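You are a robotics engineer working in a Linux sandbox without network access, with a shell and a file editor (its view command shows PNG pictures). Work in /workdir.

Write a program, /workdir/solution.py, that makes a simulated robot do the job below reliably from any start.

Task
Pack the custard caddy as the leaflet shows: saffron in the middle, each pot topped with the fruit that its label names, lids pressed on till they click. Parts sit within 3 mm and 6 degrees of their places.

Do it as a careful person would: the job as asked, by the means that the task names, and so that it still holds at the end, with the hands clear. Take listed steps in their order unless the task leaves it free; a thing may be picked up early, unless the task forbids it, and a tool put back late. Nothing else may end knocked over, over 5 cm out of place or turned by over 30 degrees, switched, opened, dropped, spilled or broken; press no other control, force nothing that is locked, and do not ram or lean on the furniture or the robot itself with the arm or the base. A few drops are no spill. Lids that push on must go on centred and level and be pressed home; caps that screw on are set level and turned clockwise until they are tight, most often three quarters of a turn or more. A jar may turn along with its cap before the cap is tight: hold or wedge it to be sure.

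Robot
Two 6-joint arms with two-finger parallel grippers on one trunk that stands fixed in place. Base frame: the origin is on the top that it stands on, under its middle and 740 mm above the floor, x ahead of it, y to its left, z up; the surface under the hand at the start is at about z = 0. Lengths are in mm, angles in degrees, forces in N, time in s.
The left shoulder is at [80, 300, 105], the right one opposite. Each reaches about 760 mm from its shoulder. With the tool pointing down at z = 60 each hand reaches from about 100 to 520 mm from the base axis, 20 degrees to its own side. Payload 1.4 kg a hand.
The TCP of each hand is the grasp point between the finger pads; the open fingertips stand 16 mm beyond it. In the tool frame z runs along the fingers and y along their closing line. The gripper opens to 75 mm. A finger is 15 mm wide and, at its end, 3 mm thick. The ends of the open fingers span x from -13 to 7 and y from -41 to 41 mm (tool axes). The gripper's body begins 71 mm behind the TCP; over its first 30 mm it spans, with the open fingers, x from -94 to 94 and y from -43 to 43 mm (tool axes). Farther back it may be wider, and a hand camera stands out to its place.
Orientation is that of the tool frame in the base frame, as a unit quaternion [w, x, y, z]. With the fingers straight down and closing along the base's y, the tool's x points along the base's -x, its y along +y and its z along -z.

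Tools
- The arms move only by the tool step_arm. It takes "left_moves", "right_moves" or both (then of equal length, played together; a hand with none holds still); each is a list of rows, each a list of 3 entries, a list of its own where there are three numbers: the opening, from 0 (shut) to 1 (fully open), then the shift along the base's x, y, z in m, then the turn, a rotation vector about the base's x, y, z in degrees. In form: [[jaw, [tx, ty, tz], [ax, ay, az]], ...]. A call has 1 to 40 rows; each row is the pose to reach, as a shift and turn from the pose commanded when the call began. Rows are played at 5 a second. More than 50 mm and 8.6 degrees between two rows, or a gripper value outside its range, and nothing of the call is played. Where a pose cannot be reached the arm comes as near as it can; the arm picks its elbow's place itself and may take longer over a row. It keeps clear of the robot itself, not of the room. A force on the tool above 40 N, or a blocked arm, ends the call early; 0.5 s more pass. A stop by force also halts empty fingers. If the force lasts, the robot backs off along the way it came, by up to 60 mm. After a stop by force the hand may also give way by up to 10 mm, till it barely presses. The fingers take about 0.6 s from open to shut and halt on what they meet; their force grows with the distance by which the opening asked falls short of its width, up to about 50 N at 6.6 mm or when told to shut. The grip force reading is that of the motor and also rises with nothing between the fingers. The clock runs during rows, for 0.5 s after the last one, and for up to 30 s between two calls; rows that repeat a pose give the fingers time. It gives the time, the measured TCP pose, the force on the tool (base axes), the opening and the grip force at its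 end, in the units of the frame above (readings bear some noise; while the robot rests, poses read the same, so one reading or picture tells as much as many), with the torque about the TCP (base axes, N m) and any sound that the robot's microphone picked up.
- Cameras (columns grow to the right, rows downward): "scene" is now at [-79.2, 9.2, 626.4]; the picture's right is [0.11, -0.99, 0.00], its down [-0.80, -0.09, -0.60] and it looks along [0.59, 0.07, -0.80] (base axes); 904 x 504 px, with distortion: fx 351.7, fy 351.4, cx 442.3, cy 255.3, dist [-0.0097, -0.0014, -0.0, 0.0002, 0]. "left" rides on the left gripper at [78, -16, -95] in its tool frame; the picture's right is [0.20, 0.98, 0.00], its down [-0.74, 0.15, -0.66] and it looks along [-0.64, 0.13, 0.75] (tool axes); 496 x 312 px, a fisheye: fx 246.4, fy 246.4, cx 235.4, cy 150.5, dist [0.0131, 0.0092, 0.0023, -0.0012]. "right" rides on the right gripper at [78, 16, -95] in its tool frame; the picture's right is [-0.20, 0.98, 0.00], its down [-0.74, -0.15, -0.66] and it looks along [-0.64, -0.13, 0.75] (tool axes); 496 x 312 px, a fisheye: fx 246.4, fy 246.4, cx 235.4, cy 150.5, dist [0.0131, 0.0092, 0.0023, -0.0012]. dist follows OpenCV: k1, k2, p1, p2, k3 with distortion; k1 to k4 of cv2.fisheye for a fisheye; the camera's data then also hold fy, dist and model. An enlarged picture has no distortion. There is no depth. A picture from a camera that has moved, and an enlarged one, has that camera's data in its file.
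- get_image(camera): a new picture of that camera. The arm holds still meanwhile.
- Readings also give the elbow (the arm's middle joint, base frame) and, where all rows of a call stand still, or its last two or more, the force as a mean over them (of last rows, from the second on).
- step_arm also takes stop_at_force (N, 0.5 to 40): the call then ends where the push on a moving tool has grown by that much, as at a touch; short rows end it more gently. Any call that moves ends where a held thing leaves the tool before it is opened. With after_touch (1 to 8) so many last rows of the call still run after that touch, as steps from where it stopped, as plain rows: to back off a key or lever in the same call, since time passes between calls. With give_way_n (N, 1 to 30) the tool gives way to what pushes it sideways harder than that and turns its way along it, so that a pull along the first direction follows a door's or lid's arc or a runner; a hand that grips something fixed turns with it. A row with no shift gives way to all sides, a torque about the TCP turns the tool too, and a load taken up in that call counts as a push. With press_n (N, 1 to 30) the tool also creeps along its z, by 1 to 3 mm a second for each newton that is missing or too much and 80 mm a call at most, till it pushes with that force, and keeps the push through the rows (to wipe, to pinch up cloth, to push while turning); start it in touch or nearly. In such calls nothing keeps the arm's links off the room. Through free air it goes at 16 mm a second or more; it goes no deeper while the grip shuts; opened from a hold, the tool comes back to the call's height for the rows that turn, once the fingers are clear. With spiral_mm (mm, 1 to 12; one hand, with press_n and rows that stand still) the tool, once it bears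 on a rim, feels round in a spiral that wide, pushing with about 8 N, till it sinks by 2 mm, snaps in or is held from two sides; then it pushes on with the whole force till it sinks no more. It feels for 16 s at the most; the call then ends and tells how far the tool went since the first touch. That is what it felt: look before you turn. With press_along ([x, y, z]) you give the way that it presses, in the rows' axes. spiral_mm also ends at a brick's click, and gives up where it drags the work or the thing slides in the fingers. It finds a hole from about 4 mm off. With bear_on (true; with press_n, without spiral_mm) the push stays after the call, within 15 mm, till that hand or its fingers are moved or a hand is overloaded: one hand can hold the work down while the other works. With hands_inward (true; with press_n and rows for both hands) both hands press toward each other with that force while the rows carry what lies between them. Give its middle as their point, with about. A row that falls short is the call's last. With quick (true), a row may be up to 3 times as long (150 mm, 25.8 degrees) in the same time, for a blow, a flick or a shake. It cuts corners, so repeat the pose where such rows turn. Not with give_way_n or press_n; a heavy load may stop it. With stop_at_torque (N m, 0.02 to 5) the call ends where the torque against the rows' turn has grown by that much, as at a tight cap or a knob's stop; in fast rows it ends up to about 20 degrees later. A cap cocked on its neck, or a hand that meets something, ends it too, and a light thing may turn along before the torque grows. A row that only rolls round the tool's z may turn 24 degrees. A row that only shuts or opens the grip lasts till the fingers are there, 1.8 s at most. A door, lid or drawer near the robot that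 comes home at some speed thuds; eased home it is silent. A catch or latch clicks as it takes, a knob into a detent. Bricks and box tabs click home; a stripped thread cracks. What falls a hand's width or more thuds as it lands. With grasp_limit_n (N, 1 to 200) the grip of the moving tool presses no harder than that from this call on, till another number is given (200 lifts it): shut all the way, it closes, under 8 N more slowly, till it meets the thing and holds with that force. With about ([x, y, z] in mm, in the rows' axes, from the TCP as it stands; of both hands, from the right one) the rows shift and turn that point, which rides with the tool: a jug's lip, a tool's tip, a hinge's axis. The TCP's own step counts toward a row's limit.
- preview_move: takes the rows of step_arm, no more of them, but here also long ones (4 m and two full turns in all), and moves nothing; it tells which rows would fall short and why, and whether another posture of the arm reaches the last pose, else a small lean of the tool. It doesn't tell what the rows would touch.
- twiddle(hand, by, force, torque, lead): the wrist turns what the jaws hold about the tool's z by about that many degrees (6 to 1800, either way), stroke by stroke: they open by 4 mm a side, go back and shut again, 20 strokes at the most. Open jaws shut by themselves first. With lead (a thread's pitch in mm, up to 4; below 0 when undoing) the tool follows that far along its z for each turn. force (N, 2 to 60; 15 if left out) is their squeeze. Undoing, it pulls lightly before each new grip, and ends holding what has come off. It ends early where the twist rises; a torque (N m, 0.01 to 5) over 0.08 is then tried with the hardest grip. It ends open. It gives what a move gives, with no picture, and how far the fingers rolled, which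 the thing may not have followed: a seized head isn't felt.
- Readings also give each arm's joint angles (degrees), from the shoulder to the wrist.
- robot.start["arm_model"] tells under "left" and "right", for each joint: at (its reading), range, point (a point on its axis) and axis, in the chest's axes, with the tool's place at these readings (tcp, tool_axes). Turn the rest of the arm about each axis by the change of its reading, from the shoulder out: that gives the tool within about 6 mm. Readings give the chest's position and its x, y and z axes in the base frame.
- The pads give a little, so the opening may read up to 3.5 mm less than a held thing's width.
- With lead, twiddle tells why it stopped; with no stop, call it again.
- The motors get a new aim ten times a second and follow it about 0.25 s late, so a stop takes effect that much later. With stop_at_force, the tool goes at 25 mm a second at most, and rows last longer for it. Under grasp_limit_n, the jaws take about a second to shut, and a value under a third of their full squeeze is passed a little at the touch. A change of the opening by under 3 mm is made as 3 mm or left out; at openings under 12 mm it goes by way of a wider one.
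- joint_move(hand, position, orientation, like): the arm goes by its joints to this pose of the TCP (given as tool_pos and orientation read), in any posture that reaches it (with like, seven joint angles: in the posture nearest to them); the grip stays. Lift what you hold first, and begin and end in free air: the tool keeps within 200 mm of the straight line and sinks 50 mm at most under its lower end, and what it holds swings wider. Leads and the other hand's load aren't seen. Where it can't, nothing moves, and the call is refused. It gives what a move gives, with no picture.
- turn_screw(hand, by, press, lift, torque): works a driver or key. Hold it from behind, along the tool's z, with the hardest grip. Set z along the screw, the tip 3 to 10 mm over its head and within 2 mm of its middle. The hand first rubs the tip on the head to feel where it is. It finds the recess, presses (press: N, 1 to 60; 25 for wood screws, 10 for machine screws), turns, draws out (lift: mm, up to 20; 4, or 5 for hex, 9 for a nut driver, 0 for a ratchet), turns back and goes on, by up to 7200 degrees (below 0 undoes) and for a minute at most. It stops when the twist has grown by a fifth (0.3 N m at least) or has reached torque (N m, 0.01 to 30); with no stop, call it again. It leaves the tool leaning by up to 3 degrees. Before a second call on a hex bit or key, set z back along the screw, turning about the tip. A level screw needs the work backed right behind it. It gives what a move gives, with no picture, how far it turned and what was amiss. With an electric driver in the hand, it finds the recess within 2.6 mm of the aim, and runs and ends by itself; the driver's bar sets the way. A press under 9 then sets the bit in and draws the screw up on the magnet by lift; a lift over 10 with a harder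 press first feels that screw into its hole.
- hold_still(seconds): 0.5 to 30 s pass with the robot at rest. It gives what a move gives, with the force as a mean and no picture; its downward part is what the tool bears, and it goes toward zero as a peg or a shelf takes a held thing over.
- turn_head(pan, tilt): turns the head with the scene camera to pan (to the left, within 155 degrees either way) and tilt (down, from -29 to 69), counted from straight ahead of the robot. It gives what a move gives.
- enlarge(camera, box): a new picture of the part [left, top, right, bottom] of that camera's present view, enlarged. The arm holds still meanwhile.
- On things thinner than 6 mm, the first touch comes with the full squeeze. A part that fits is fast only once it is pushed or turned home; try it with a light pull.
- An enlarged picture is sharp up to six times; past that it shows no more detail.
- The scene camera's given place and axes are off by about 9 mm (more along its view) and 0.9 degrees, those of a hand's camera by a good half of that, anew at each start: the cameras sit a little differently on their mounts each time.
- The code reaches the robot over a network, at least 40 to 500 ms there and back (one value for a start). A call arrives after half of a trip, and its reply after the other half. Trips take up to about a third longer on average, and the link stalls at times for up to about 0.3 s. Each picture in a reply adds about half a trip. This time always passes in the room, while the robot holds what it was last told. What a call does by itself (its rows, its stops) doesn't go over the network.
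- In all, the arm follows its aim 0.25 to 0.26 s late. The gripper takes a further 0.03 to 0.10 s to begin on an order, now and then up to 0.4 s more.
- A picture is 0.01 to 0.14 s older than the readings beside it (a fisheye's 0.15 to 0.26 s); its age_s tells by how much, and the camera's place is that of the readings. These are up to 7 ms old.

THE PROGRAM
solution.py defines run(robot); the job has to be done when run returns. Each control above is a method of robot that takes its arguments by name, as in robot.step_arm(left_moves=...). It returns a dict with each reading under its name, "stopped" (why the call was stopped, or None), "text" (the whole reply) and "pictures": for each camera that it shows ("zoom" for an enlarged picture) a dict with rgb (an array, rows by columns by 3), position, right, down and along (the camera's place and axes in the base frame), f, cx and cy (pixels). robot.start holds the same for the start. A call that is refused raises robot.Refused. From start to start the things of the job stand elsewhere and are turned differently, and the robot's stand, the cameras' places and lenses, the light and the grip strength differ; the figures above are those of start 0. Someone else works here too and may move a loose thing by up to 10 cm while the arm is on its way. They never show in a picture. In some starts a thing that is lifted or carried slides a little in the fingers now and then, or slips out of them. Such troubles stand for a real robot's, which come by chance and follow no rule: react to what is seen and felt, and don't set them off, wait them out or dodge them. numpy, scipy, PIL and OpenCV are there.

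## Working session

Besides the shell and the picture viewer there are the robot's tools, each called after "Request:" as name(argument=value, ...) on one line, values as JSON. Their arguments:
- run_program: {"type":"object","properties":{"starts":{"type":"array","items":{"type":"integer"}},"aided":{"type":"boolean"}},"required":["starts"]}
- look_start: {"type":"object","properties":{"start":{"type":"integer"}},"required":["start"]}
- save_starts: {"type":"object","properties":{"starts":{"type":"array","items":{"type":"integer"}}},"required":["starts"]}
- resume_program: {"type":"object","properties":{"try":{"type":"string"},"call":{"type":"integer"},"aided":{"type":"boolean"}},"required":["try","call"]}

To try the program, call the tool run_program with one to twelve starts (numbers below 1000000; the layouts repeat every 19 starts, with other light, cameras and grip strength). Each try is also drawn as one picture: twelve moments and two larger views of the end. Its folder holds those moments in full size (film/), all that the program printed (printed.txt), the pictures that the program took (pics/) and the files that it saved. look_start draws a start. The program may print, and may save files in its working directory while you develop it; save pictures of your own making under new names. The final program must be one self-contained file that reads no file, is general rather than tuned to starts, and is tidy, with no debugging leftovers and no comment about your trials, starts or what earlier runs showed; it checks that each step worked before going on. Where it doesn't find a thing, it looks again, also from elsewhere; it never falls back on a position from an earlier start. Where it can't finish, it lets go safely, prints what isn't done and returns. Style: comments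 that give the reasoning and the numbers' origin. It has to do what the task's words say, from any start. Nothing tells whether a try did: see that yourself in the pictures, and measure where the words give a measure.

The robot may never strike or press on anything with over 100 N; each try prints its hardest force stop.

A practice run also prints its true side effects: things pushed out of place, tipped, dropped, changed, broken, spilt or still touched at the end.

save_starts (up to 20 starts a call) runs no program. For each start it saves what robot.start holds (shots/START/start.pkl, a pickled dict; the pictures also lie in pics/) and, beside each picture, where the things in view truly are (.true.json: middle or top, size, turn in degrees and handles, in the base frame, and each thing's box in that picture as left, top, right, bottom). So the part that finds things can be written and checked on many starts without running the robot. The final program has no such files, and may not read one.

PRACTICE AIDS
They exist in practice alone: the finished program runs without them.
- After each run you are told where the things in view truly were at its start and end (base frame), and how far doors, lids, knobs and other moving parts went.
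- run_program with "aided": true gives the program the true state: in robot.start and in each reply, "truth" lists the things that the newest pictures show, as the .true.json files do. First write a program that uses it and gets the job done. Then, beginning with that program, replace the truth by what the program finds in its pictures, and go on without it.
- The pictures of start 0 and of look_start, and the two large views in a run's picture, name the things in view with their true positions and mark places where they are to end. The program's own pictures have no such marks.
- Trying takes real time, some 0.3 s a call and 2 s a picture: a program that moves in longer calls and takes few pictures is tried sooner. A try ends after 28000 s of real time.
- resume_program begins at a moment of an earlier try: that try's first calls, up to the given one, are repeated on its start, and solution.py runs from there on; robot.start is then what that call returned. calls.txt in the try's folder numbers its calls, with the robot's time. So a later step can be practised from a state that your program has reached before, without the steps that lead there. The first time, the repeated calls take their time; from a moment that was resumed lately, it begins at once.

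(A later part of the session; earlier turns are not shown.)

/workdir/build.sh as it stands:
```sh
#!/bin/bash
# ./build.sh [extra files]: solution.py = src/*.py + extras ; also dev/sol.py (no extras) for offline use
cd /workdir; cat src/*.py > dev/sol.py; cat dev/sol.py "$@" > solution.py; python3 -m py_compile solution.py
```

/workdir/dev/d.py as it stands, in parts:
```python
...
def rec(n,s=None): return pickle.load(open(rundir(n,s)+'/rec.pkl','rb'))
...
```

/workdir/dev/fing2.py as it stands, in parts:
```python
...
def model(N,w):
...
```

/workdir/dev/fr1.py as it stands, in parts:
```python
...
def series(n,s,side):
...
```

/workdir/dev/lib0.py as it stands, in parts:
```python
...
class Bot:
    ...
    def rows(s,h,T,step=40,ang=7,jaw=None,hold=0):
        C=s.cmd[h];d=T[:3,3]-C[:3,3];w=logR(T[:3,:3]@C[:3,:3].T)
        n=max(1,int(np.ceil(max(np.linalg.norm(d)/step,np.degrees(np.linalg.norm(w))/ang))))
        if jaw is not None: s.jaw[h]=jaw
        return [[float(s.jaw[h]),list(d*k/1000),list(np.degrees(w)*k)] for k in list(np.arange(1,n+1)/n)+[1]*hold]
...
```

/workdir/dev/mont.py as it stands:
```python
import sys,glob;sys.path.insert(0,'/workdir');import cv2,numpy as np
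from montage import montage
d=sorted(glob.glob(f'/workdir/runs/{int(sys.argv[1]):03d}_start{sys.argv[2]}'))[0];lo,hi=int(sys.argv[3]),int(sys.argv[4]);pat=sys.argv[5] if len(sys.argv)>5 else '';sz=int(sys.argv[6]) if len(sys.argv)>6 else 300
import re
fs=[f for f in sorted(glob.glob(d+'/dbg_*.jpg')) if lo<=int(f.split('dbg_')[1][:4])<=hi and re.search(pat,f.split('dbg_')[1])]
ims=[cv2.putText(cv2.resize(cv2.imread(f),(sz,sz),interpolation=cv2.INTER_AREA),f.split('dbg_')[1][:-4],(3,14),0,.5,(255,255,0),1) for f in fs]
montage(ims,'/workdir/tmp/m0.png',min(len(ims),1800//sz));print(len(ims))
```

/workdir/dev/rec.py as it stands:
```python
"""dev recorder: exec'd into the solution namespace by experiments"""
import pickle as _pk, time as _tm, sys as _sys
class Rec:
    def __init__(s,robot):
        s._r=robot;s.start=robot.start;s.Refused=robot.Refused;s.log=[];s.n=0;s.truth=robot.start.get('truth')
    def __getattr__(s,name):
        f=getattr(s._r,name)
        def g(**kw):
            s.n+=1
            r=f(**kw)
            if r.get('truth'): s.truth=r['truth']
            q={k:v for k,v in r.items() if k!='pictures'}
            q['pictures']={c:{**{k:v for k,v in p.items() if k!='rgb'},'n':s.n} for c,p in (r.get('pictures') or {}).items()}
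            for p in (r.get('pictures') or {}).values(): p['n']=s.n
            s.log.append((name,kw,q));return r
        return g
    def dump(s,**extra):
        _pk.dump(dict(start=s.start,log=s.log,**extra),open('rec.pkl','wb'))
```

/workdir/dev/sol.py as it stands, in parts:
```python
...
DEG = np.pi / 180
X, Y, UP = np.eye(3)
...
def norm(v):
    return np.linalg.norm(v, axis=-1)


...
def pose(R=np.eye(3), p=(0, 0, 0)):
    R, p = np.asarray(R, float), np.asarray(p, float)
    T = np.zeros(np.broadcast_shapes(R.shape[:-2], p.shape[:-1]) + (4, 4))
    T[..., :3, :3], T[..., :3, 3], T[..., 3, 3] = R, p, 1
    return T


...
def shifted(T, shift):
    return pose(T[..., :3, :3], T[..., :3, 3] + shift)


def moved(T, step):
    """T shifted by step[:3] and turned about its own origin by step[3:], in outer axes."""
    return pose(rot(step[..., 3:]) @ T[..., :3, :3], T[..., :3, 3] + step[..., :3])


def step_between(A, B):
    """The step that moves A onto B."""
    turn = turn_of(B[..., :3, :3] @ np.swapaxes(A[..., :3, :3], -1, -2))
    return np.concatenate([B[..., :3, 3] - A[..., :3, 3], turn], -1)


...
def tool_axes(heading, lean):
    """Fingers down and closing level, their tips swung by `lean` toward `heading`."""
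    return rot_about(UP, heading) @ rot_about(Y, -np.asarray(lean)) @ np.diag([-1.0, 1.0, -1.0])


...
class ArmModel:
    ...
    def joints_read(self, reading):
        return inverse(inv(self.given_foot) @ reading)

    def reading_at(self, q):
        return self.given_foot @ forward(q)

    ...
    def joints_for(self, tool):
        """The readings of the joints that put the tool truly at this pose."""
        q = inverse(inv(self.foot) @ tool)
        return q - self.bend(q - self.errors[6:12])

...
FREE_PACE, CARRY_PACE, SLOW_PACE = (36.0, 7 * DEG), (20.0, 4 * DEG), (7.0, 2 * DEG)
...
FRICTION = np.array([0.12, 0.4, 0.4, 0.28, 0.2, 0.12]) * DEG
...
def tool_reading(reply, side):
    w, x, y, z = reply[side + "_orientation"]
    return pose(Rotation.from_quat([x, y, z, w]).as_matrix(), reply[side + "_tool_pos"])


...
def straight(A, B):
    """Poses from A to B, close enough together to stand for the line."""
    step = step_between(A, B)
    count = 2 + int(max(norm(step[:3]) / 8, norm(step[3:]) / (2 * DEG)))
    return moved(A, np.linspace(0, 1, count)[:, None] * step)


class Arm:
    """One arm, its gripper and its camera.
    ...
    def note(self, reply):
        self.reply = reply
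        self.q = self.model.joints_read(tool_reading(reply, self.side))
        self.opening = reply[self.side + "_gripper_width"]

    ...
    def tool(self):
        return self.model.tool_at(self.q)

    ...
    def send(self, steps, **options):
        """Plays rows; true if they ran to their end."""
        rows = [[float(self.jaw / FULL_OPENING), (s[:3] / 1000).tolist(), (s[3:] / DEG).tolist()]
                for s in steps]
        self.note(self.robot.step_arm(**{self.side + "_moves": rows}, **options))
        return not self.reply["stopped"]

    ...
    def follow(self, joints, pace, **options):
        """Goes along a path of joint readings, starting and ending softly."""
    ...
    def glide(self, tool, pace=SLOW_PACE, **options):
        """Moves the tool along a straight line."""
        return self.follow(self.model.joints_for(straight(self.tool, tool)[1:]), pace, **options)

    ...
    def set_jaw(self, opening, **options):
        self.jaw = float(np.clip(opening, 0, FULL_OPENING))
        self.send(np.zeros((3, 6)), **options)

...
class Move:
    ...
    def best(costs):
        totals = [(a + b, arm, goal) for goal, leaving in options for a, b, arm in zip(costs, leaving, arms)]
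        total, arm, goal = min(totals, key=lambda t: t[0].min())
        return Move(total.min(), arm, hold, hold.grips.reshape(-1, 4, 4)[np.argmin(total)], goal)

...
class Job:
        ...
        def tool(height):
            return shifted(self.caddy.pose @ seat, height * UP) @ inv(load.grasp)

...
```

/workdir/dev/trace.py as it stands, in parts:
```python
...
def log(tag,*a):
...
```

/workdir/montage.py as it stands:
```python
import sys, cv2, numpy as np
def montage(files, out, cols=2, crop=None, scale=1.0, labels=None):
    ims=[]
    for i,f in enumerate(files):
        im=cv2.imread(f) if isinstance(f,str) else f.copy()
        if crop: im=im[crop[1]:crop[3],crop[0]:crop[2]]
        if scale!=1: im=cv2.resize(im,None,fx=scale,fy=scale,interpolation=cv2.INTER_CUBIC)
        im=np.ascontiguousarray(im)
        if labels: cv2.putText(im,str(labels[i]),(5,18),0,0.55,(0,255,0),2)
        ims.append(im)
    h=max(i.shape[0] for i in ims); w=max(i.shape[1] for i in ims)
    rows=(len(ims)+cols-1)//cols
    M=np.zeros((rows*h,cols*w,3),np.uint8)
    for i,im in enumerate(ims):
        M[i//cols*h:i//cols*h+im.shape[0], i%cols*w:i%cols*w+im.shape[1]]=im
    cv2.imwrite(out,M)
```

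```bash
cd /workdir/dev && cat > fr2.py <<'E'
from fr1 import *
for n,s,side,lim in ((19,7,'right',999),(19,3,'left',999),(20,8,'left',370),(20,3,'left',330)):
    m,S=series(n,s,side);S=[x for x in S if x[0]<lim]
    q=np.array([x[2] for x in S]);c=np.array([m.joints_read(x[1][-1]) for x in S]);d=(c-q)/DEG;dq=np.diff(q,axis=0,prepend=q[:1])/DEG
    last=np.array([m.joints_read(x[1][-1])-m.joints_read(x[1][max(-len(x[1]),-4)]) for x in S])/DEG
    o=[]
    for i in range(6):
        ok=(abs(dq[:,i])>1.2)&(np.sign(last[:,i])==np.sign(dq[:,i]))&(abs(last[:,i])>.2);sg=np.sign(dq[ok,i]);y=d[ok,i];x=q[ok,i]/DEG
        A=np.stack([1+0*sg,sg],1);r0=np.std(y-A@np.linalg.lstsq(A,y,rcond=None)[0]);best=[]
        for fq in np.arange(2,400,.25):
            B=np.c_[A,np.sin(fq*x*DEG),np.cos(fq*x*DEG)];w=np.linalg.lstsq(B,y,rcond=None)[0];best.append((np.std(y-B@w),fq,np.hypot(*w[2:]),w[1]))
        b=min(best);o.append('j%d n%d %.2f->%.2f f%.1f a%.2f fr%.2f'%(i+1,ok.sum(),r0,*b))
    print(n,s,side,' | '.join(o))
E
python3 fr2.py
```

```text
19 7 right j1 n52 0.25->0.22 f398.0 a0.15 fr0.17 | j2 n88 0.27->0.25 f167.0 a0.15 fr0.22 | j3 n95 0.43->0.39 f250.8 a0.27 fr0.23 | j4 n94 0.30->0.27 f96.5 a0.20 fr0.23 | j5 n42 0.27->0.24 f257.0 a0.21 fr0.17 | j6 n51 0.25->0.22 f309.2 a0.16 fr0.15
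19 3 left j1 n41 0.23->0.20 f359.0 a0.16 fr0.10 | j2 n63 0.32->0.28 f268.2 a0.22 fr0.33 | j3 n111 0.40->0.38 f2.0 a0.39 fr0.21 | j4 n105 0.39->0.37 f382.0 a0.17 fr0.31 | j5 n32 0.17->0.15 f219.5 a0.13 fr0.33 | j6 n40 0.22->0.19 f286.8 a0.16 fr0.18
20 8 left j1 n32 0.27->0.23 f241.5 a0.20 fr0.09 | j2 n49 0.30->0.27 f180.5 a0.20 fr0.38 | j3 n72 0.47->0.42 f26.2 a0.29 fr0.28 | j4 n74 0.35->0.33 f108.8 a0.17 fr0.22 | j5 n25 0.19->0.15 f57.5 a0.16 fr0.24 | j6 n29 0.29->0.23 f133.5 a0.30 fr0.16
20 3 left j1 n39 0.17->0.14 f157.8 a0.13 fr0.09 | j2 n61 0.33->0.29 f236.0 a0.23 fr0.27 | j3 n88 0.44->0.41 f307.8 a0.23 fr0.22 | j4 n91 0.34->0.32 f256.8 a0.16 fr0.26 | j5 n34 0.17->0.15 f364.8 a0.17 fr0.33 | j6 n40 0.20->0.16 f13.5 a0.15 fr0.13
```

```bash
cd /workdir/dev && cat > fr3.py <<'E'
from fr1 import *
R=[]
for n,s,side,lim in ((19,7,'right',999),(19,7,'left',999),(19,3,'left',999),(20,8,'left',370),(20,8,'right',370),(20,3,'left',330),(20,3,'right',330)):
    m,S=series(n,s,side);S=[x for x in S if x[0]<lim]
    q=np.array([x[2] for x in S])/DEG;c=np.array([m.joints_read(x[1][-1]) for x in S])/DEG;d=c-q;d-=np.median(d,0)
    for k in range(2,len(S)):
        path=np.vstack([c[k-1],m.joints_read(S[k][1])/DEG])
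        for i in (0,1,2,3):
            st_=np.diff(path[:,i]);mono=abs(st_.sum())>.9*abs(st_).sum()
            R.append((i,c[k,i]-c[k-1,i],d[k-1,i],d[k,i],mono,len(S[k][1]),abs(st_).max(),norm(c[k]-c[k-1])))
R=np.array(R,float)
for i in (0,1,2,3):
  print('joint',i+1)
  for lo,hi in ((-1,1e-6),(1e-6,.3),(.3,.7),(.7,1.2),(1.2,2),(2,4),(4,8),(8,100)):
    x=R[(R[:,0]==i)&(abs(R[:,1])>lo)&(abs(R[:,1])<=hi)&((R[:,4]>0)|(lo<0))];sg=np.where(x[:,1]<0,-1,1)
    if len(x)<6: continue
    A=np.c_[np.ones(len(x)),x[:,2]*sg];w=np.linalg.lstsq(A,x[:,3]*sg,rcond=None)[0];print('   %.1f-%.1f n%d new lead = %.2f + %.2f*old, resid %.2f'%(lo,hi,len(x),*w,np.std(x[:,3]*sg-A@w)))
E
python3 fr3.py
```

```text
joint 1
   -1.0-0.0 n95 new lead = 0.00 + 0.65*old, resid 0.07
   0.0-0.3 n364 new lead = 0.04 + 0.40*old, resid 0.08
   0.3-0.7 n103 new lead = 0.10 + 0.21*old, resid 0.15
   0.7-1.2 n41 new lead = 0.14 + 0.04*old, resid 0.11
   1.2-2.0 n29 new lead = 0.12 + 0.00*old, resid 0.19
   2.0-4.0 n21 new lead = 0.04 + 0.15*old, resid 0.19
   4.0-8.0 n28 new lead = 0.10 + 0.01*old, resid 0.16
   8.0-100.0 n179 new lead = 0.11 + -0.03*old, resid 0.26
joint 2
   -1.0-0.0 n95 new lead = 0.03 + 0.64*old, resid 0.15
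   0.0-0.3 n110 new lead = 0.07 + 0.65*old, resid 0.16
   0.3-0.7 n86 new lead = 0.22 + 0.41*old, resid 0.20
   0.7-1.2 n107 new lead = 0.38 + 0.34*old, resid 0.25
   1.2-2.0 n83 new lead = 0.42 + 0.31*old, resid 0.27
   2.0-4.0 n111 new lead = 0.35 + 0.08*old, resid 0.35
   4.0-8.0 n77 new lead = 0.30 + 0.13*old, resid 0.29
   8.0-100.0 n149 new lead = 0.24 + 0.07*old, resid 0.28
joint 3
   -1.0-0.0 n95 new lead = 0.01 + 0.41*old, resid 0.21
   0.0-0.3 n69 new lead = 0.06 + 0.37*old, resid 0.30
   0.3-0.7 n64 new lead = 0.19 + 0.36*old, resid 0.33
   0.7-1.2 n93 new lead = 0.25 + 0.35*old, resid 0.32
   1.2-2.0 n26 new lead = 0.14 + 0.32*old, resid 0.35
   2.0-4.0 n80 new lead = 0.19 + 0.35*old, resid 0.40
   4.0-8.0 n151 new lead = 0.27 + 0.01*old, resid 0.36
   8.0-100.0 n259 new lead = 0.25 + 0.09*old, resid 0.45
joint 4
   -1.0-0.0 n95 new lead = -0.00 + 0.46*old, resid 0.20
   0.0-0.3 n75 new lead = -0.01 + 0.34*old, resid 0.22
   0.3-0.7 n136 new lead = 0.16 + 0.42*old, resid 0.25
   0.7-1.2 n31 new lead = 0.18 + 0.06*old, resid 0.26
   1.2-2.0 n22 new lead = 0.04 + 0.35*old, resid 0.33
   2.0-4.0 n68 new lead = 0.22 + 0.16*old, resid 0.27
   4.0-8.0 n93 new lead = 0.39 + 0.25*old, resid 0.59
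   8.0-100.0 n318 new lead = 0.28 + 0.02*old, resid 0.30
```

```bash
cd /workdir && cat > tmp/ex.py <<'E'
def run(robot):
    R=Rec(robot);arm=Arm(R,'left');rng=np.random.default_rng(1)
    T=pose(tool_axes(-0.7,0.25),(380,30,170));arm.follow(arm.model.joints_for(straight(arm.tool,T)[1:]),FREE_PACE)
    def series(name,f,n=10):
        P=[arm.tool[:3,3]];Q=[arm.q]
        for k in range(n): f(k);P.append(arm.tool[:3,3]);Q.append(arm.q)
        P=np.array(P);print(name,'step rms',np.sqrt((np.diff(P,axis=0)[1:]**2).mean(0)).round(2),'std',P[2:].std(0).round(2),'first',(P[1]-P[0]).round(1),'mean',(P[2:].mean(0)-T[:3,3]).round(1),'j',(np.sqrt((np.diff(Q,axis=0)[1:]**2).mean(0))/DEG).round(2))
    np.set_printoptions(precision=2)
    series('still',lambda k:arm.note(R.hold_still(seconds=1)),4)
    def jaw(k,n):
        arm.jaw=40+6*(k%2);arm.send(np.zeros((n,6)))
    series('jaw1',lambda k:jaw(k,1),14)
    series('jaw3',lambda k:jaw(k,3),14)
    series('zero1',lambda k:arm.send(np.zeros((1,6))),14)
    series('zero3',lambda k:arm.send(np.zeros((3,6))),14)
    series('zero10',lambda k:arm.send(np.zeros((10,6))),14)
    def updown(k,n,h):
        arm.send(np.outer(np.r_[1:n+1,n-1:-1:-1,0]/n,[0,0,h,0,0,0]))
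    series('updown 15/3',lambda k:updown(k,3,15),14)
    series('updown 15/10',lambda k:updown(k,10,15),14)
    series('updown 50/7',lambda k:updown(k,7,50),14)
    def other(k):
        R.step_arm(right_moves=[[1,[0,0,0],[0,0,0]]]*3);arm.note(R.log[-1][2])
    series('other hand',other,6)
    R.dump()
E
./build.sh dev/trace.py tmp/ex.py
```

```text
(no output)
```

Request:
run_program(starts=[3])

```text
start 3: the program ran to its end; ended at 247 s after 123 calls; force stops 0; side effects: none; picture: runs/022_start3/film.png
truly, at the start (base frame, mm): custard caddy middle [363.0, 14.0, 15.0], turned -91.0 degrees; saffron tin middle [390.0, 449.0, 20.0], turned 40.0 degrees; custard pot middle [433.0, 356.0, 37.0], turned -167.0 degrees; custard pot middle [324.0, 273.0, 37.0], turned 91.0 degrees; custard pot middle [222.0, 379.0, 31.0], turned 118.0 degrees; custard pot middle [424.0, 274.0, 37.0], turned 91.0 degrees; ripe strawberry middle [225.0, -103.0, 14.0], turned 10.0 degrees; seedless grape middle [342.0, -161.0, 21.0], turned 149.0 degrees; apple piece middle [254.0, -193.0, 21.0], turned -147.0 degrees; banana slice middle [476.0, 206.0, 18.0], turned 97.0 degrees; dome lid middle [312.0, -320.0, 32.0], turned -16.0 degrees; dome lid middle [314.0, -423.0, 29.0], turned -79.0 degrees; dome lid middle [409.0, -331.0, 32.0], turned 77.0 degrees; dome lid middle [498.0, -275.0, 27.0], turned 10.0 degrees; lid board middle [355.0, -283.0, 5.0], turned -90.0 degrees; pot board middle [374.0, 277.0, 5.0], turned -89.0 degrees
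truly, at the end (base frame, mm): custard caddy middle [363.0, 14.0, 15.0], turned -91.0 degrees; saffron tin middle [390.0, 449.0, 20.0], turned 40.0 degrees; custard pot middle [324.0, 273.0, 37.0], turned 91.0 degrees; custard pot middle [222.0, 379.0, 31.0], turned 118.0 degrees; custard pot middle [424.0, 274.0, 37.0], turned 91.0 degrees; ripe strawberry middle [225.0, -103.0, 14.0], turned 10.0 degrees; seedless grape middle [342.0, -161.0, 21.0], turned 149.0 degrees; apple piece middle [254.0, -193.0, 21.0], turned -147.0 degrees; banana slice middle [476.0, 206.0, 18.0], turned 97.0 degrees; dome lid middle [312.0, -320.0, 32.0], turned -16.0 degrees; dome lid middle [314.0, -423.0, 29.0], turned -79.0 degrees; dome lid middle [409.0, -331.0, 32.0], turned 77.0 degrees; dome lid middle [498.0, -275.0, 27.0], turned 10.0 degrees; lid board middle [355.0, -283.0, 5.0], turned -90.0 degrees; lemon wedge middle [374.0, 185.0, 20.0], turned 176.0 degrees; caddy leaflet middle [622.0, 26.0, 133.0], turned -89.0 degrees
still step rms [0.   0.06 0.  ] std [0.   0.05 0.  ] first [-0.  -0.1 -0.1] mean [ 0.2 -2.2  1.6] j [0.01 0.01 0.02 0.01 0.   0.01]
jaw1 step rms [0.21 0.22 0.62] std [0.13 0.14 0.48] first [-0.3  0.9  0.3] mean [-0.4 -1.2  0. ] j [0.04 0.06 0.15 0.1  0.04 0.03]
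jaw3 step rms [0.16 0.18 0.  ] std [0.1  0.12 0.  ] first [-0.2 -0.1  0. ] mean [-0.6 -1.3 -0.4] j [0.03 0.02 0.03 0.01 0.01 0.03]
zero1 step rms [0. 0. 0.] std [0. 0. 0.] first [0. 0. 0.] mean [-0.5 -1.1 -0.4] j [0. 0. 0. 0. 0. 0.]
zero3 step rms [0. 0. 0.] std [0. 0. 0.] first [0. 0. 0.] mean [-0.5 -1.1 -0.4] j [0. 0. 0. 0. 0. 0.]
zero10 step rms [0.03 0.   0.  ] std [0. 0. 0.] first [0. 0. 0.] mean [-0.4 -1.1 -0.4] j [0.   0.01 0.01 0.   0.   0.  ]
updown 15/3 step rms [0.65 0.53 0.48] std [0.41 0.41 0.41] first [ 0.4  0.1 -3.1] mean [ 0.  -0.5 -3.8] j [0.06 0.28 0.5  0.26 0.05 0.04]
updown 15/10 step rms [0.35 0.42 0.74] std [0.3  0.25 0.56] first [-0.6  0.2  1.5] mean [-0.  -0.5 -3.5] j [0.05 0.15 0.28 0.18 0.06 0.06]
updown 50/7 step rms [2.09 1.67 2.57] std [2.71 2.43 7.25] first [ 5.6 -3.9 21.3] mean [ 0.6 -1.3 27.4] j [0.11 0.6  0.8  0.13 0.12 0.11]
other hand step rms [0.35 0.79 0.28] std [0.2  0.45 0.26] first [ 0.  -0.  -0.3] mean [-4.6  3.7 37.3] j [0.15 0.1  0.13 0.16 0.07 0.02]
```

```bash
cd /workdir/dev && python3 - <<'E'
from rp import *
r=rec(22,3)
for k,(nm,kw,rr) in enumerate(r['log']):
    if k<20 or k>74: print(k+1,rr['t'],rr['left_tool_pos'],rr['left_joint angles'],rr['stopped'],[a for a in rr if 'reach' in a])
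E
```

```text
1 4.0 [380.8, 27.5, 174.8] [40.4, 33.6, 0.0, 48.4, 82.8, 90.1, 0.4] None []
2 5.7 [380.8, 27.4, 174.7] [40.4, 33.6, 0.0, 48.4, 82.8, 90.1, 0.4] None []
3 7.6 [380.8, 27.4, 174.7] [40.4, 33.6, 0.0, 48.4, 82.8, 90.1, 0.4] None []
4 9.4 [380.8, 27.4, 174.7] [40.4, 33.6, 0.0, 48.4, 82.8, 90.1, 0.4] None []
5 11.2 [380.8, 27.3, 174.7] [40.4, 33.6, 0.0, 48.4, 82.8, 90.1, 0.4] None []
6 12.4 [380.5, 28.2, 175.0] [40.4, 33.6, 0.0, 48.4, 83.0, 90.2, 0.2] None []
7 13.8 [380.1, 28.3, 173.9] [40.4, 33.6, 0.0, 48.6, 82.9, 90.3, 0.2] None []
8 15.0 [380.3, 28.3, 172.6] [40.4, 33.7, 0.0, 48.9, 82.8, 90.3, 0.2] None []
9 16.0 [380.2, 28.6, 173.2] [40.4, 33.7, 0.0, 48.7, 83.0, 90.3, 0.2] None []
10 17.2 [380.1, 28.3, 173.4] [40.4, 33.7, 0.0, 48.6, 82.9, 90.3, 0.2] None []
11 18.2 [380.3, 28.5, 173.5] [40.4, 33.7, 0.0, 48.6, 83.0, 90.3, 0.2] None []
12 19.2 [380.4, 28.6, 173.5] [40.4, 33.7, 0.0, 48.6, 83.0, 90.3, 0.2] None []
13 20.4 [379.9, 28.1, 174.0] [40.4, 33.7, 0.0, 48.5, 83.0, 90.3, 0.2] None []
14 21.4 [380.1, 28.3, 172.8] [40.4, 33.7, 0.0, 48.8, 82.8, 90.3, 0.2] None []
15 22.4 [380.1, 28.4, 172.7] [40.4, 33.7, 0.0, 48.8, 82.8, 90.3, 0.2] None []
16 23.6 [380.0, 28.2, 172.7] [40.4, 33.7, 0.0, 48.8, 82.8, 90.3, 0.2] None []
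17 24.9 [380.1, 28.3, 172.7] [40.4, 33.7, 0.0, 48.8, 82.8, 90.3, 0.2] None []
18 26.2 [380.0, 28.2, 172.7] [40.4, 33.7, 0.0, 48.8, 82.8, 90.3, 0.2] None []
19 27.4 [380.1, 28.3, 172.7] [40.4, 33.7, 0.0, 48.8, 82.8, 90.3, 0.2] None []
20 29.0 [379.9, 28.2, 172.7] [40.4, 33.7, 0.0, 48.8, 82.8, 90.3, 0.2] None []
76 124.4 [380.6, 28.5, 169.6] [40.3, 34.1, 0.0, 48.8, 82.9, 90.3, 0.2] None []
77 126.6 [381.4, 29.3, 169.6] [40.2, 34.3, 0.0, 48.5, 83.0, 90.2, 0.2] None []
78 128.8 [380.7, 29.2, 169.8] [40.3, 34.2, 0.0, 48.7, 83.1, 90.3, 0.2] None []
79 131.0 [379.9, 29.5, 169.4] [40.3, 33.8, 0.0, 49.3, 82.7, 90.3, 0.2] None []
80 133.2 [380.9, 29.0, 169.2] [40.3, 34.2, 0.0, 48.7, 83.0, 90.3, 0.1] None []
81 135.4 [380.0, 29.4, 168.1] [40.3, 34.0, 0.0, 49.4, 82.7, 90.3, 0.2] None []
82 137.6 [380.6, 28.4, 169.0] [40.4, 34.2, 0.0, 48.8, 82.9, 90.3, 0.2] None []
83 139.8 [380.4, 28.8, 168.9] [40.3, 33.9, 0.0, 49.4, 82.6, 90.3, 0.2] None []
84 142.0 [380.6, 28.7, 169.5] [40.3, 34.0, 0.0, 48.9, 82.9, 90.3, 0.2] None []
85 144.2 [380.7, 29.1, 169.2] [40.3, 33.9, 0.0, 49.2, 82.7, 90.3, 0.2] None []
86 146.4 [380.4, 29.3, 169.6] [40.3, 33.9, 0.0, 49.1, 82.8, 90.3, 0.1] None []
87 148.6 [380.8, 29.6, 169.3] [40.2, 34.0, 0.0, 49.0, 82.9, 90.3, 0.1] None []
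88 150.8 [380.2, 28.8, 169.3] [40.4, 34.0, 0.0, 49.1, 82.8, 90.3, 0.2] None []
89 153.0 [381.1, 28.2, 169.2] [40.3, 34.4, 0.0, 48.4, 83.1, 90.3, 0.1] None []
90 158.0 [380.5, 28.4, 170.7] [40.4, 34.3, 0.0, 48.2, 83.3, 90.3, 0.2] None []
91 163.0 [380.8, 29.5, 170.0] [40.2, 34.1, 0.0, 48.7, 83.0, 90.2, 0.1] None []
92 168.2 [380.5, 29.3, 170.2] [40.3, 34.2, 0.0, 48.5, 83.2, 90.3, 0.1] None []
93 173.1 [381.2, 28.8, 169.2] [40.3, 34.3, 0.0, 48.5, 83.1, 90.3, 0.1] None []
94 178.1 [380.7, 28.6, 169.9] [40.3, 34.2, 0.0, 48.7, 82.9, 90.3, 0.1] None []
95 183.2 [380.7, 28.9, 170.0] [40.3, 34.2, 0.0, 48.6, 83.0, 90.3, 0.1] None []
96 188.2 [380.2, 29.1, 169.2] [40.3, 33.8, 0.0, 49.4, 82.6, 90.3, 0.1] None []
97 193.2 [380.2, 29.2, 170.2] [40.3, 33.9, 0.0, 49.0, 82.9, 90.3, 0.1] None []
98 198.2 [380.1, 28.8, 169.1] [40.4, 34.0, 0.0, 49.0, 82.8, 90.3, 0.1] None []
99 203.1 [380.6, 29.0, 168.4] [40.3, 34.0, 0.0, 49.2, 82.7, 90.3, 0.1] None []
100 208.1 [380.6, 28.9, 169.0] [40.3, 34.0, 0.0, 49.1, 82.7, 90.3, 0.1] None []
101 213.1 [380.7, 29.3, 168.9] [40.3, 33.9, 0.0, 49.4, 82.6, 90.3, 0.1] None []
102 218.1 [380.6, 29.1, 170.0] [40.3, 34.1, 0.0, 48.7, 83.0, 90.3, 0.1] None []
103 223.1 [380.2, 28.7, 169.6] [40.4, 34.1, 0.0, 48.9, 82.9, 90.3, 0.2] None []
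104 224.5 [385.7, 24.9, 190.9] [40.3, 35.4, 0.0, 41.6, 86.1, 90.2, 0.1] None ['left hand out of reach, approached as far as the arm can']
105 225.6 [384.6, 25.8, 189.3] [40.2, 35.4, 0.0, 42.0, 86.1, 90.1, 0.1] None ['left hand out of reach, approached as far as the arm can']
106 226.6 [384.0, 24.8, 191.1] [40.4, 35.2, 0.0, 41.9, 86.1, 90.3, 0.2] None ['left hand out of reach, approached as far as the arm can']
107 227.5 [384.4, 25.7, 190.9] [40.3, 35.2, 0.0, 41.9, 86.1, 90.2, 0.1] None ['left hand out of reach, approached as far as the arm can']
108 228.6 [381.1, 27.8, 195.9] [40.4, 34.1, 0.0, 42.6, 86.2, 90.3, 0.1] None ['left hand out of reach, approached as far as the arm can']
109 229.6 [382.7, 27.5, 198.2] [40.3, 34.1, 0.0, 42.1, 86.2, 90.2, 0.1] None ['left hand out of reach, approached as far as the arm can']
110 230.6 [381.5, 27.0, 198.2] [40.4, 34.0, 0.0, 42.2, 86.2, 90.3, 0.2] None ['left hand out of reach, approached as far as the arm can']
111 231.8 [381.9, 27.8, 201.1] [40.3, 33.6, 0.0, 42.2, 86.2, 90.2, 0.1] None ['left hand out of reach, approached as far as the arm can']
112 232.8 [381.3, 27.3, 201.5] [40.4, 33.6, 0.0, 42.1, 86.2, 90.3, 0.2] None ['left hand out of reach, approached as far as the arm can']
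113 233.8 [382.0, 27.9, 202.3] [40.3, 33.5, 0.0, 42.0, 86.2, 90.2, 0.1] None ['left hand out of reach, approached as far as the arm can']
114 235.0 [377.1, 32.1, 206.1] [40.2, 32.0, 0.0, 43.5, 86.4, 90.2, 0.1] None ['left hand out of reach, approached as far as the arm can']
115 236.0 [377.8, 31.4, 208.7] [40.3, 32.0, 0.0, 43.0, 86.3, 90.2, 0.2] None ['left hand out of reach, approached as far as the arm can']
116 237.0 [379.2, 30.1, 212.4] [40.3, 32.0, 0.0, 42.1, 86.3, 90.2, 0.1] None ['left hand out of reach, approached as far as the arm can']
117 238.0 [375.6, 32.9, 210.2] [40.3, 31.2, 0.0, 43.8, 86.2, 90.2, 0.2] None ['left hand out of reach, approached as far as the arm can']
118 239.4 [375.6, 32.9, 209.9] [40.3, 31.3, 0.0, 43.8, 86.2, 90.2, 0.2] None []
119 240.8 [376.2, 34.3, 209.7] [40.1, 31.3, 0.0, 43.8, 86.4, 90.2, 0.1] None []
120 242.3 [375.7, 33.2, 210.3] [40.3, 31.3, 0.0, 43.7, 86.4, 90.2, 0.2] None []
121 243.7 [375.7, 33.2, 210.3] [40.3, 31.3, 0.0, 43.7, 86.4, 90.2, 0.2] None []
122 245.1 [375.7, 33.2, 210.4] [40.3, 31.3, 0.0, 43.7, 86.4, 90.2, 0.2] None []
123 246.5 [375.7, 33.1, 210.4] [40.3, 31.3, 0.0, 43.7, 86.4, 90.2, 0.2] None []
```

```bash
cd /workdir && cat > tmp/ex.py <<'E'
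class Arm2(Arm):
    mode='A';F=FRICTION
    def send(s,steps,**o):
        s.cmd=moved(s.cmd,steps[-1]);return Arm.send(s,steps,**o)
    def play(s,rows,**o):
        if s.mode=='A': return Arm.play(s,rows,**o)
        c=s.model.joints_read(s.cmd);leads=[c-s.q]
        for change in np.diff(np.vstack([s.q,rows]),axis=0): leads.append(np.clip(leads[-1]+3*change,-s.F,s.F) if s.mode in 'BC' else np.clip(0.6*leads[-1]+2*change,-s.F,s.F))
        if s.mode in 'DE':
            tot=rows[-1]-np.vstack([s.q,rows])[max(0,len(rows)-3)];leads[-1]=np.clip(2*tot,-s.F,s.F)
        J=np.vstack([rows+leads[1:],rows[-1]+leads[-1]]+([rows[-1]] if s.mode in 'CE' else []))
        for k in range(0,len(J),25): s.send(step_between(s.cmd,s.model.reading_at(J[k:k+25])))
        return True
def run(robot):
    R=Rec(robot);arm=Arm2(R,'left');arm.cmd=tool_reading(R.start,'left');rng=np.random.default_rng(1);np.set_printoptions(precision=2)
    T=pose(tool_axes(-0.7,0.35),(380,30,130));arm.follow(arm.model.joints_for(straight(arm.tool,T)[1:]),FREE_PACE)
    for mode in 'ABCE':
        arm.mode=mode;arm.F=np.array([0.11,0.38,0.3,0.28,0.25,0.17])*DEG;E=[]
        for k in range(16):
            G=shifted(T,rng.uniform(-30,30,3)*[1,1,0]);H=shifted(G,18*UP);e=[]
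            arm.glide(shifted(H,20*UP),CARRY_PACE);e.append(arm.tool[:3,3]-H[:3,3]-20*UP)
            arm.glide(H);e.append(arm.tool[:3,3]-H[:3,3]);arm.glide(H);e.append(arm.tool[:3,3]-H[:3,3])
            for _ in range(3): arm.glide(G);e.append(arm.tool[:3,3]-G[:3,3])
            p=arm.tool[:3,3];arm.set_jaw(40+10*(k%2));e.append(arm.tool[:3,3]-p);E.append(e)
        E=np.array(E);print(mode,'horiz',np.sqrt((E[...,:2]**2).sum(2).mean(0)),'vert',np.sqrt((E[...,2]**2).mean(0)),'meanz',E[...,2].mean(0))
    R.dump()
E
./build.sh dev/trace.py tmp/ex.py
```

```text
(no output)
```

Request:
run_program(starts=[3,8])

```text
start 3: the program ran to its end; ended at 765 s after 449 calls; force stops 0; side effects: none; picture: runs/023_start3/film.png
truly, at the start (base frame, mm): custard caddy middle [363.0, 14.0, 15.0], turned -91.0 degrees; saffron tin middle [390.0, 449.0, 20.0], turned 40.0 degrees; custard pot middle [433.0, 356.0, 37.0], turned -167.0 degrees; custard pot middle [324.0, 273.0, 37.0], turned 91.0 degrees; custard pot middle [222.0, 379.0, 31.0], turned 118.0 degrees; custard pot middle [424.0, 274.0, 37.0], turned 91.0 degrees; ripe strawberry middle [225.0, -103.0, 14.0], turned 10.0 degrees; seedless grape middle [342.0, -161.0, 21.0], turned 149.0 degrees; apple piece middle [254.0, -193.0, 21.0], turned -147.0 degrees; banana slice middle [476.0, 206.0, 18.0], turned 97.0 degrees; dome lid middle [312.0, -320.0, 32.0], turned -16.0 degrees; dome lid middle [314.0, -423.0, 29.0], turned -79.0 degrees; dome lid middle [409.0, -331.0, 32.0], turned 77.0 degrees; dome lid middle [498.0, -275.0, 27.0], turned 10.0 degrees; lid board middle [355.0, -283.0, 5.0], turned -90.0 degrees; pot board middle [374.0, 277.0, 5.0], turned -89.0 degrees
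truly, at the end (base frame, mm): custard caddy middle [363.0, 14.0, 15.0], turned -91.0 degrees; saffron tin middle [390.0, 449.0, 20.0], turned 40.0 degrees; custard pot middle [433.0, 356.0, 37.0], turned -167.0 degrees; custard pot middle [324.0, 273.0, 37.0], turned 91.0 degrees; custard pot middle [222.0, 379.0, 31.0], turned 118.0 degrees; custard pot middle [424.0, 274.0, 37.0], turned 91.0 degrees; ripe strawberry middle [225.0, -103.0, 14.0], turned 10.0 degrees; seedless grape middle [342.0, -161.0, 21.0], turned 149.0 degrees; apple piece middle [254.0, -193.0, 21.0], turned -147.0 degrees; banana slice middle [476.0, 206.0, 18.0], turned 97.0 degrees; dome lid middle [312.0, -320.0, 32.0], turned -16.0 degrees; dome lid middle [314.0, -423.0, 29.0], turned -79.0 degrees; dome lid middle [409.0, -331.0, 32.0], turned 77.0 degrees; dome lid middle [498.0, -275.0, 27.0], turned 10.0 degrees; lid board middle [355.0, -283.0, 5.0], turned -90.0 degrees; lemon wedge middle [374.0, 185.0, 20.0], turned 176.0 degrees
A horiz [1.39 1.38 0.78 0.94 0.81 0.81 0.59] vert [1.41 1.38 0.82 0.89 1.72 1.61 1.  ] meanz [ 0.69 -0.6  -0.08 -0.3   0.37  0.35  0.15]
B horiz [1.26 0.9  0.83 0.86 0.77 0.81 0.6 ] vert [1.17 1.2  0.99 1.24 1.04 0.92 0.79] meanz [-0.36 -1.   -0.36 -1.02 -0.36  0.24  0.1 ]
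C horiz [1.13 1.29 1.2  1.21 1.14 1.03 0.52] vert [1.37 2.15 0.96 1.97 1.39 1.14 0.68] meanz [-0.15 -1.88 -0.64 -1.75 -0.99 -0.83 -0.02]
E horiz [1.58 1.54 1.3  1.53 1.26 1.22 0.43] vert [1.11 2.67 2.11 2.58 1.85 1.41 0.37] meanz [-0.72 -2.23 -1.92 -2.35 -1.59 -1.23  0.02]

start 8: the program ran to its end; ended at 659 s after 449 calls; force stops 0; side effects: none; picture: runs/023_start8/film.png
truly, at the start (base frame, mm): custard caddy middle [363.0, -29.0, 15.0], turned 1.0 degrees; saffron tin middle [509.0, 297.0, 20.0], turned -161.0 degrees; custard pot middle [447.0, 157.0, 37.0], turned 18.0 degrees; custard pot middle [318.0, 254.0, 37.0], turned 87.0 degrees; custard pot middle [286.0, 382.0, 37.0], turned -11.0 degrees; custard pot middle [418.0, 249.0, 37.0], turned 87.0 degrees; ripe strawberry middle [288.0, -235.0, 24.0], turned 90.0 degrees; seedless grape middle [500.0, -413.0, 11.0], turned 84.0 degrees; apple piece middle [413.0, -386.0, 21.0], turned -88.0 degrees; banana slice middle [234.0, 219.0, 13.0], turned -95.0 degrees; dome lid middle [318.0, -321.0, 32.0], turned 90.0 degrees; dome lid middle [287.0, -420.0, 32.0], turned 175.0 degrees; dome lid middle [395.0, -315.0, 32.0], turned 7.0 degrees; dome lid middle [202.0, -189.0, 22.0], turned -160.0 degrees; pot board middle [368.0, 256.0, 5.0], turned -93.0 degrees; lid board middle [368.0, -325.0, 5.0], turned -90.0 degrees
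truly, at the end (base frame, mm): custard caddy middle [363.0, -29.0, 15.0], turned 1.0 degrees; saffron tin middle [509.0, 297.0, 20.0], turned -161.0 degrees; custard pot middle [447.0, 157.0, 37.0], turned 18.0 degrees; custard pot middle [318.0, 254.0, 37.0], turned 87.0 degrees; custard pot middle [286.0, 382.0, 37.0], turned -11.0 degrees; custard pot middle [418.0, 249.0, 37.0], turned 87.0 degrees; ripe strawberry middle [288.0, -235.0, 24.0], turned 90.0 degrees; apple piece middle [413.0, -386.0, 21.0], turned -88.0 degrees; banana slice middle [234.0, 219.0, 13.0], turned -95.0 degrees; dome lid middle [318.0, -321.0, 32.0], turned 90.0 degrees; dome lid middle [287.0, -420.0, 32.0], turned 175.0 degrees; dome lid middle [395.0, -315.0, 32.0], turned 7.0 degrees; dome lid middle [202.0, -189.0, 22.0], turned -160.0 degrees; lid board middle [368.0, -325.0, 5.0], turned -90.0 degrees; lemon wedge middle [363.0, 163.0, 20.0], turned 172.0 degrees; caddy leaflet middle [615.0, -40.0, 133.0], turned -92.0 degrees
A horiz [1.38 1.19 0.92 0.84 1.   0.79 0.65] vert [1.54 1.89 1.93 1.16 1.54 1.09 0.78] meanz [ 0.21  0.52  0.61  0.16  0.41  0.46 -0.31]
B horiz [1.85 1.34 1.45 1.41 1.44 1.26 0.5 ] vert [1.16 0.95 0.98 0.95 0.81 0.88 0.62] meanz [-0.68 -0.7  -0.43 -0.44 -0.39 -0.58 -0.14]
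C horiz [1.82 1.78 1.56 2.02 1.83 1.65 0.54] vert [1.14 1.65 0.85 1.35 1.32 1.3  0.54] meanz [ 0.03 -1.27 -0.37 -1.05 -0.91 -0.85 -0.08]
E horiz [2.22 2.41 2.29 2.4  2.17 2.17 0.43] vert [1.44 2.49 1.71 2.49 1.85 1.76 0.77] meanz [-0.7  -2.37 -1.59 -2.25 -1.55 -1.44  0.06]
```

```bash
cd /workdir && python3 dev/mont.py 20 8 186 352 'banana|grape|straw' 300; cut -c1-200 runs/020_start8/trace.txt | grep -v 'caddy caddy' | sed -n '/^196 TROUBLE/,/^349/p'
```

```text
29
196 TROUBLE the banana can't be put there from this grip
211 survey cad[383,-38,14] ban[206,210,8] str[309,-243,24] gra[521,-423,11] app[433,-395,21] lem[384,154,20] lid[222,-198,21] lid[307,-429,31] lid[415,-324,31] lid[338,-330,31]
211 plan banana banana cost 9.4 left final (True, True, 0) lean 15 at [206. 210.   8.]
213 inspect banana sc 0.79 sh 1.00 d [0.5 0.7 0.8] [ 0.6 -1.4  0. ] tilt 1
215 inspect banana sc 0.71 sh 1.00 d [ 0.6 -0.2  1.1] [0.4 0.2 0. ] tilt 1
217 before grip [ 1.1 -0.   0.8] [ 0.2 -0.1 -0.1] F [-0.3, 0.9, -0.7] w 49.1   
218 inspect banana sc 0.79 sh 1.00 d [-0.2 -0.8 -0.3] [0.  0.6 0. ] tilt 1
219 gripped w 22.2 f 14.1
221 in hand banana sc 0.85 sh 0.61 d [ 0.3 -0.2  0.3] [ 0.6 -0.   0. ] tilt 1 (0.85 0.85)
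223 in hand banana sc 0.74 sh 0.61 d [ 0.2 -0.3  0.3] [ 0.3  0.6 -0. ] tilt 1 (0.74 0.76)
226 in hand banana sc 0.80 sh 0.61 d [ 0.2 -0.3  0.3] [ 0.3  0.7 -0. ] tilt 1 (0.80 0.80)
231 above [ 1.5 -0.7 -0.2] [-0.3 -0.3  0.3] F [0.3, 0.6, -0.9] w 22.6   
232 down [-1.2 -0.5  0. ] [0.1 0.2 0.1] F [0.7, -0.8, 0.1] w 22.6   
235 down [0.4 0.1 0.1] [0.  0.1 0.1] F [-1.9, 0.9, -0.7] w 22.6   
239 placed banana sc 0.68 sh 1.00 d [ 0.  -3.4  0.1] [-0.3  0.7  0. ] tilt 1 TRUE tilt 0 z [55.0, 71.0] local [50.9 46.6 63. ] yaw -95 seen [50.  46.6 62.8] yaw -35
239 plan grape grape cost 7.5 right final (True, True, 0) lean 15 at [ 521. -423.   11.]
242 inspect grape sc 0.78 sh 1.00 d [ 1.6  0.7 -1.4] [ 0.   0.  -8.4] tilt 0
244 inspect grape sc 0.72 sh 1.00 d [ 0.5 -0.6 -0.9] [ 0.   0.  -0.5] tilt 0
247 before grip [1.5 0.3 0.7] [-0.2 -0.3 -0.4] F [-1.5, 0.5, 0.1] w 42.9   
248 inspect grape sc 0.47 sh 1.00 d [ 2.1 -1.1  0.3] [0.  0.  0.4] tilt 0
249 gripped w 23.0 f 3.8
251 in hand grape sc 0.77 sh 0.58 d [-7.7  1.   4.2] [-0.   0.   1.3] tilt 1 (0.59 0.77)
251 TROUBLE the grape can't be put there from this grip
266 survey cad[383,-38,14] gra[465,-255,21] str[309,-243,24] app[433,-395,21] lem[384,154,20] lid[222,-198,21] lid[307,-429,31] lid[415,-324,31] lid[338,-330,31]
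266 plan grape grape cost 7.2 right final (True, True, 0) lean 15 at [ 465. -255.   21.]
268 inspect grape sc 0.80 sh 1.00 d [ 0.1  0.4 -1.1] [0.  0.  2.7] tilt 0
270 inspect grape sc 0.69 sh 1.00 d [ 0.6  0.5 -0.1] [0.  0.  0.3] tilt 0
273 before grip [ 2.3 -0.1  2.4] [-0.1 -0.5 -0.1] F [1.9, -0.2, 0.5] w 42.9   
274 inspect grape sc 0.41 sh 1.00 d [ 1.  -1.2 -0.3] [ 0.   0.  -0.1] tilt 0
275 gripped w 22.6 f 4.1
277 in hand grape sc 0.79 sh 0.66 d [-3.1 -0.4  2.9] [-0.   0.   1.5] tilt 0 (0.65 0.79)
279 in hand grape sc 0.76 sh 0.64 d [-0.1 -0.4  0.5] [ 0.  -0.   0.2] tilt 0 (0.76 0.84)
282 in hand grape sc 0.79 sh 0.64 d [-0.  -0.4  0.5] [-0.  -0.   0.2] tilt 0 (0.79 0.86)
285 above [-0.8  0.2 -0. ] [0.3 0.1 0. ] F [-0.8, -1.3, 0.1] w 22.6   
286 down [-1.  -0.5 -1.8] [-0.1  0.2 -0. ] F [-0.4, 0.3, -0.3] w 22.6   
288 down [ 0.4 -0.1 -0.7] [-0.1 -0.  -0. ] F [0.4, 0.7, -0.3] w 22.6   
292 placed grape sc 0.94 sh 1.00 d [-1.3  0.3  0.2] [ 0.   0.  -0.6] tilt 0 TRUE tilt 0 z [55.0, 77.0] local [ 48.2 -50.3  66. ] yaw 123 seen [ 48.7 -49.7  65.7] yaw 125
292 plan apple apple cost 8.9 right final (True, False, 0) lean 15 at [ 433. -395.   21.]
294 inspect apple sc 0.68 sh 1.00 d [-1.1 -1.8  1.2] [-0.2  1.3 -0.2] tilt 2
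296 inspect apple sc 0.62 sh 1.00 d [0.3 1.1 0.5] [0.2 0.5 0.6] tilt 2
299 before grip [ 1.5 -1.1  1.4] [-0.2 -0.2 -0.2] F [-0.4, -0.3, -1.0] w 55.8   
300 inspect apple sc 0.45 sh 1.00 d [ 0.1  0.1 -0. ] [ 0.3 -0.   0. ] tilt 2
301 gripped w 35.5 f 6.1
303 in hand apple sc 0.81 sh 0.90 d [-0.7  0.1 -1. ] [ 0.1  2.2 -0. ] tilt 4 (0.81 0.91)
306 in hand apple sc 0.80 sh 0.89 d [-0.2 -0.6 -1. ] [-1.2  0.5  0.3] tilt 1 (0.80 0.87)
309 in hand apple sc 0.82 sh 0.85 d [-0.1 -0.9 -0.6] [-0.2  0.4  0.2] tilt 1 (0.82 0.89)
313 above [-0.2 -0.6 -0.5] [-0.  -0.1 -0.1] F [0.2, 0.0, -0.9] w 35.5   
314 down [ 0.2 -0.9 -1.8] [-0.3  0.3 -0.2] F [0.6, 0.7, -0.3] w 35.5   
317 down [-0.1  0.1  0.4] [-0.3  0.3  0.1] F [-3.6, -4.4, -2.1] w 35.5   
321 placed apple sc 0.90 sh 1.00 d [-0.6  3.   0.2] [-3.3 -0.1 -0.4] tilt 3 TRUE tilt 0 z [55.0, 77.0] local [-49.   52.4  66. ] yaw -1 seen [-50.6  53.   65.4] yaw -0
321 plan strawberry strawberry cost 5.8 right final (True, False, 0) lean 15 at [ 309. -243.   24.]
323 inspect strawberry sc 0.70 sh 1.00 d [-0.2 -1.8 -0.2] [ 0.   0.  -4.9] tilt 0
325 inspect strawberry sc 0.67 sh 1.00 d [-0.1  1.1  0. ] [0.  0.  0.7] tilt 0
327 before grip [0.2 0.4 1.3] [ 0.4 -0.1  0.2] F [-0.2, 0.9, 0.1] w 50.3   
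328 inspect strawberry sc 0.37 sh 1.00 d [ 0.6 -0.9 -0.3] [ 0.   0.  -0.6] tilt 0
329 gripped w 29.6 f 5.4
331 in hand strawberry sc 0.83 sh 0.70 d [-0.3  0.  -0.5] [-0.   0.   0.2] tilt 0 (0.83 0.83)
333 in hand strawberry sc 0.79 sh 0.70 d [-0.4  0.1 -0.5] [-0.   0.  -0.1] tilt 0 (0.79 0.82)
336 in hand strawberry sc 0.80 sh 0.69 d [-0.3  0.2 -0.5] [-0. -0. -0.] tilt 0 (0.80 0.79)
340 above [ 0.1 -0.2 -0.4] [ 0.  -0.1 -0. ] F [-1.2, -1.5, -0.8] w 29.6   
341 down [-1.  -0.5  0.2] [-0.3  0.1  0.1] F [0.0, 0.4, 1.9] w 29.6   
345 down [2.5 1.8 0.3] [ 0.4 -0.2 -0.2] F [-0.6, 0.4, 0.6] w 29.6   
349 placed strawberry sc 0.85 sh 1.00 d [2.  2.6 0.1] [ 0.   0.  -0.1] tilt 0 TRUE tilt 0 z [55.0, 84.0] local [-48.8 -46.7  69. ] yaw 88 seen [-48.9 -46.9  68.8] yaw 90
```

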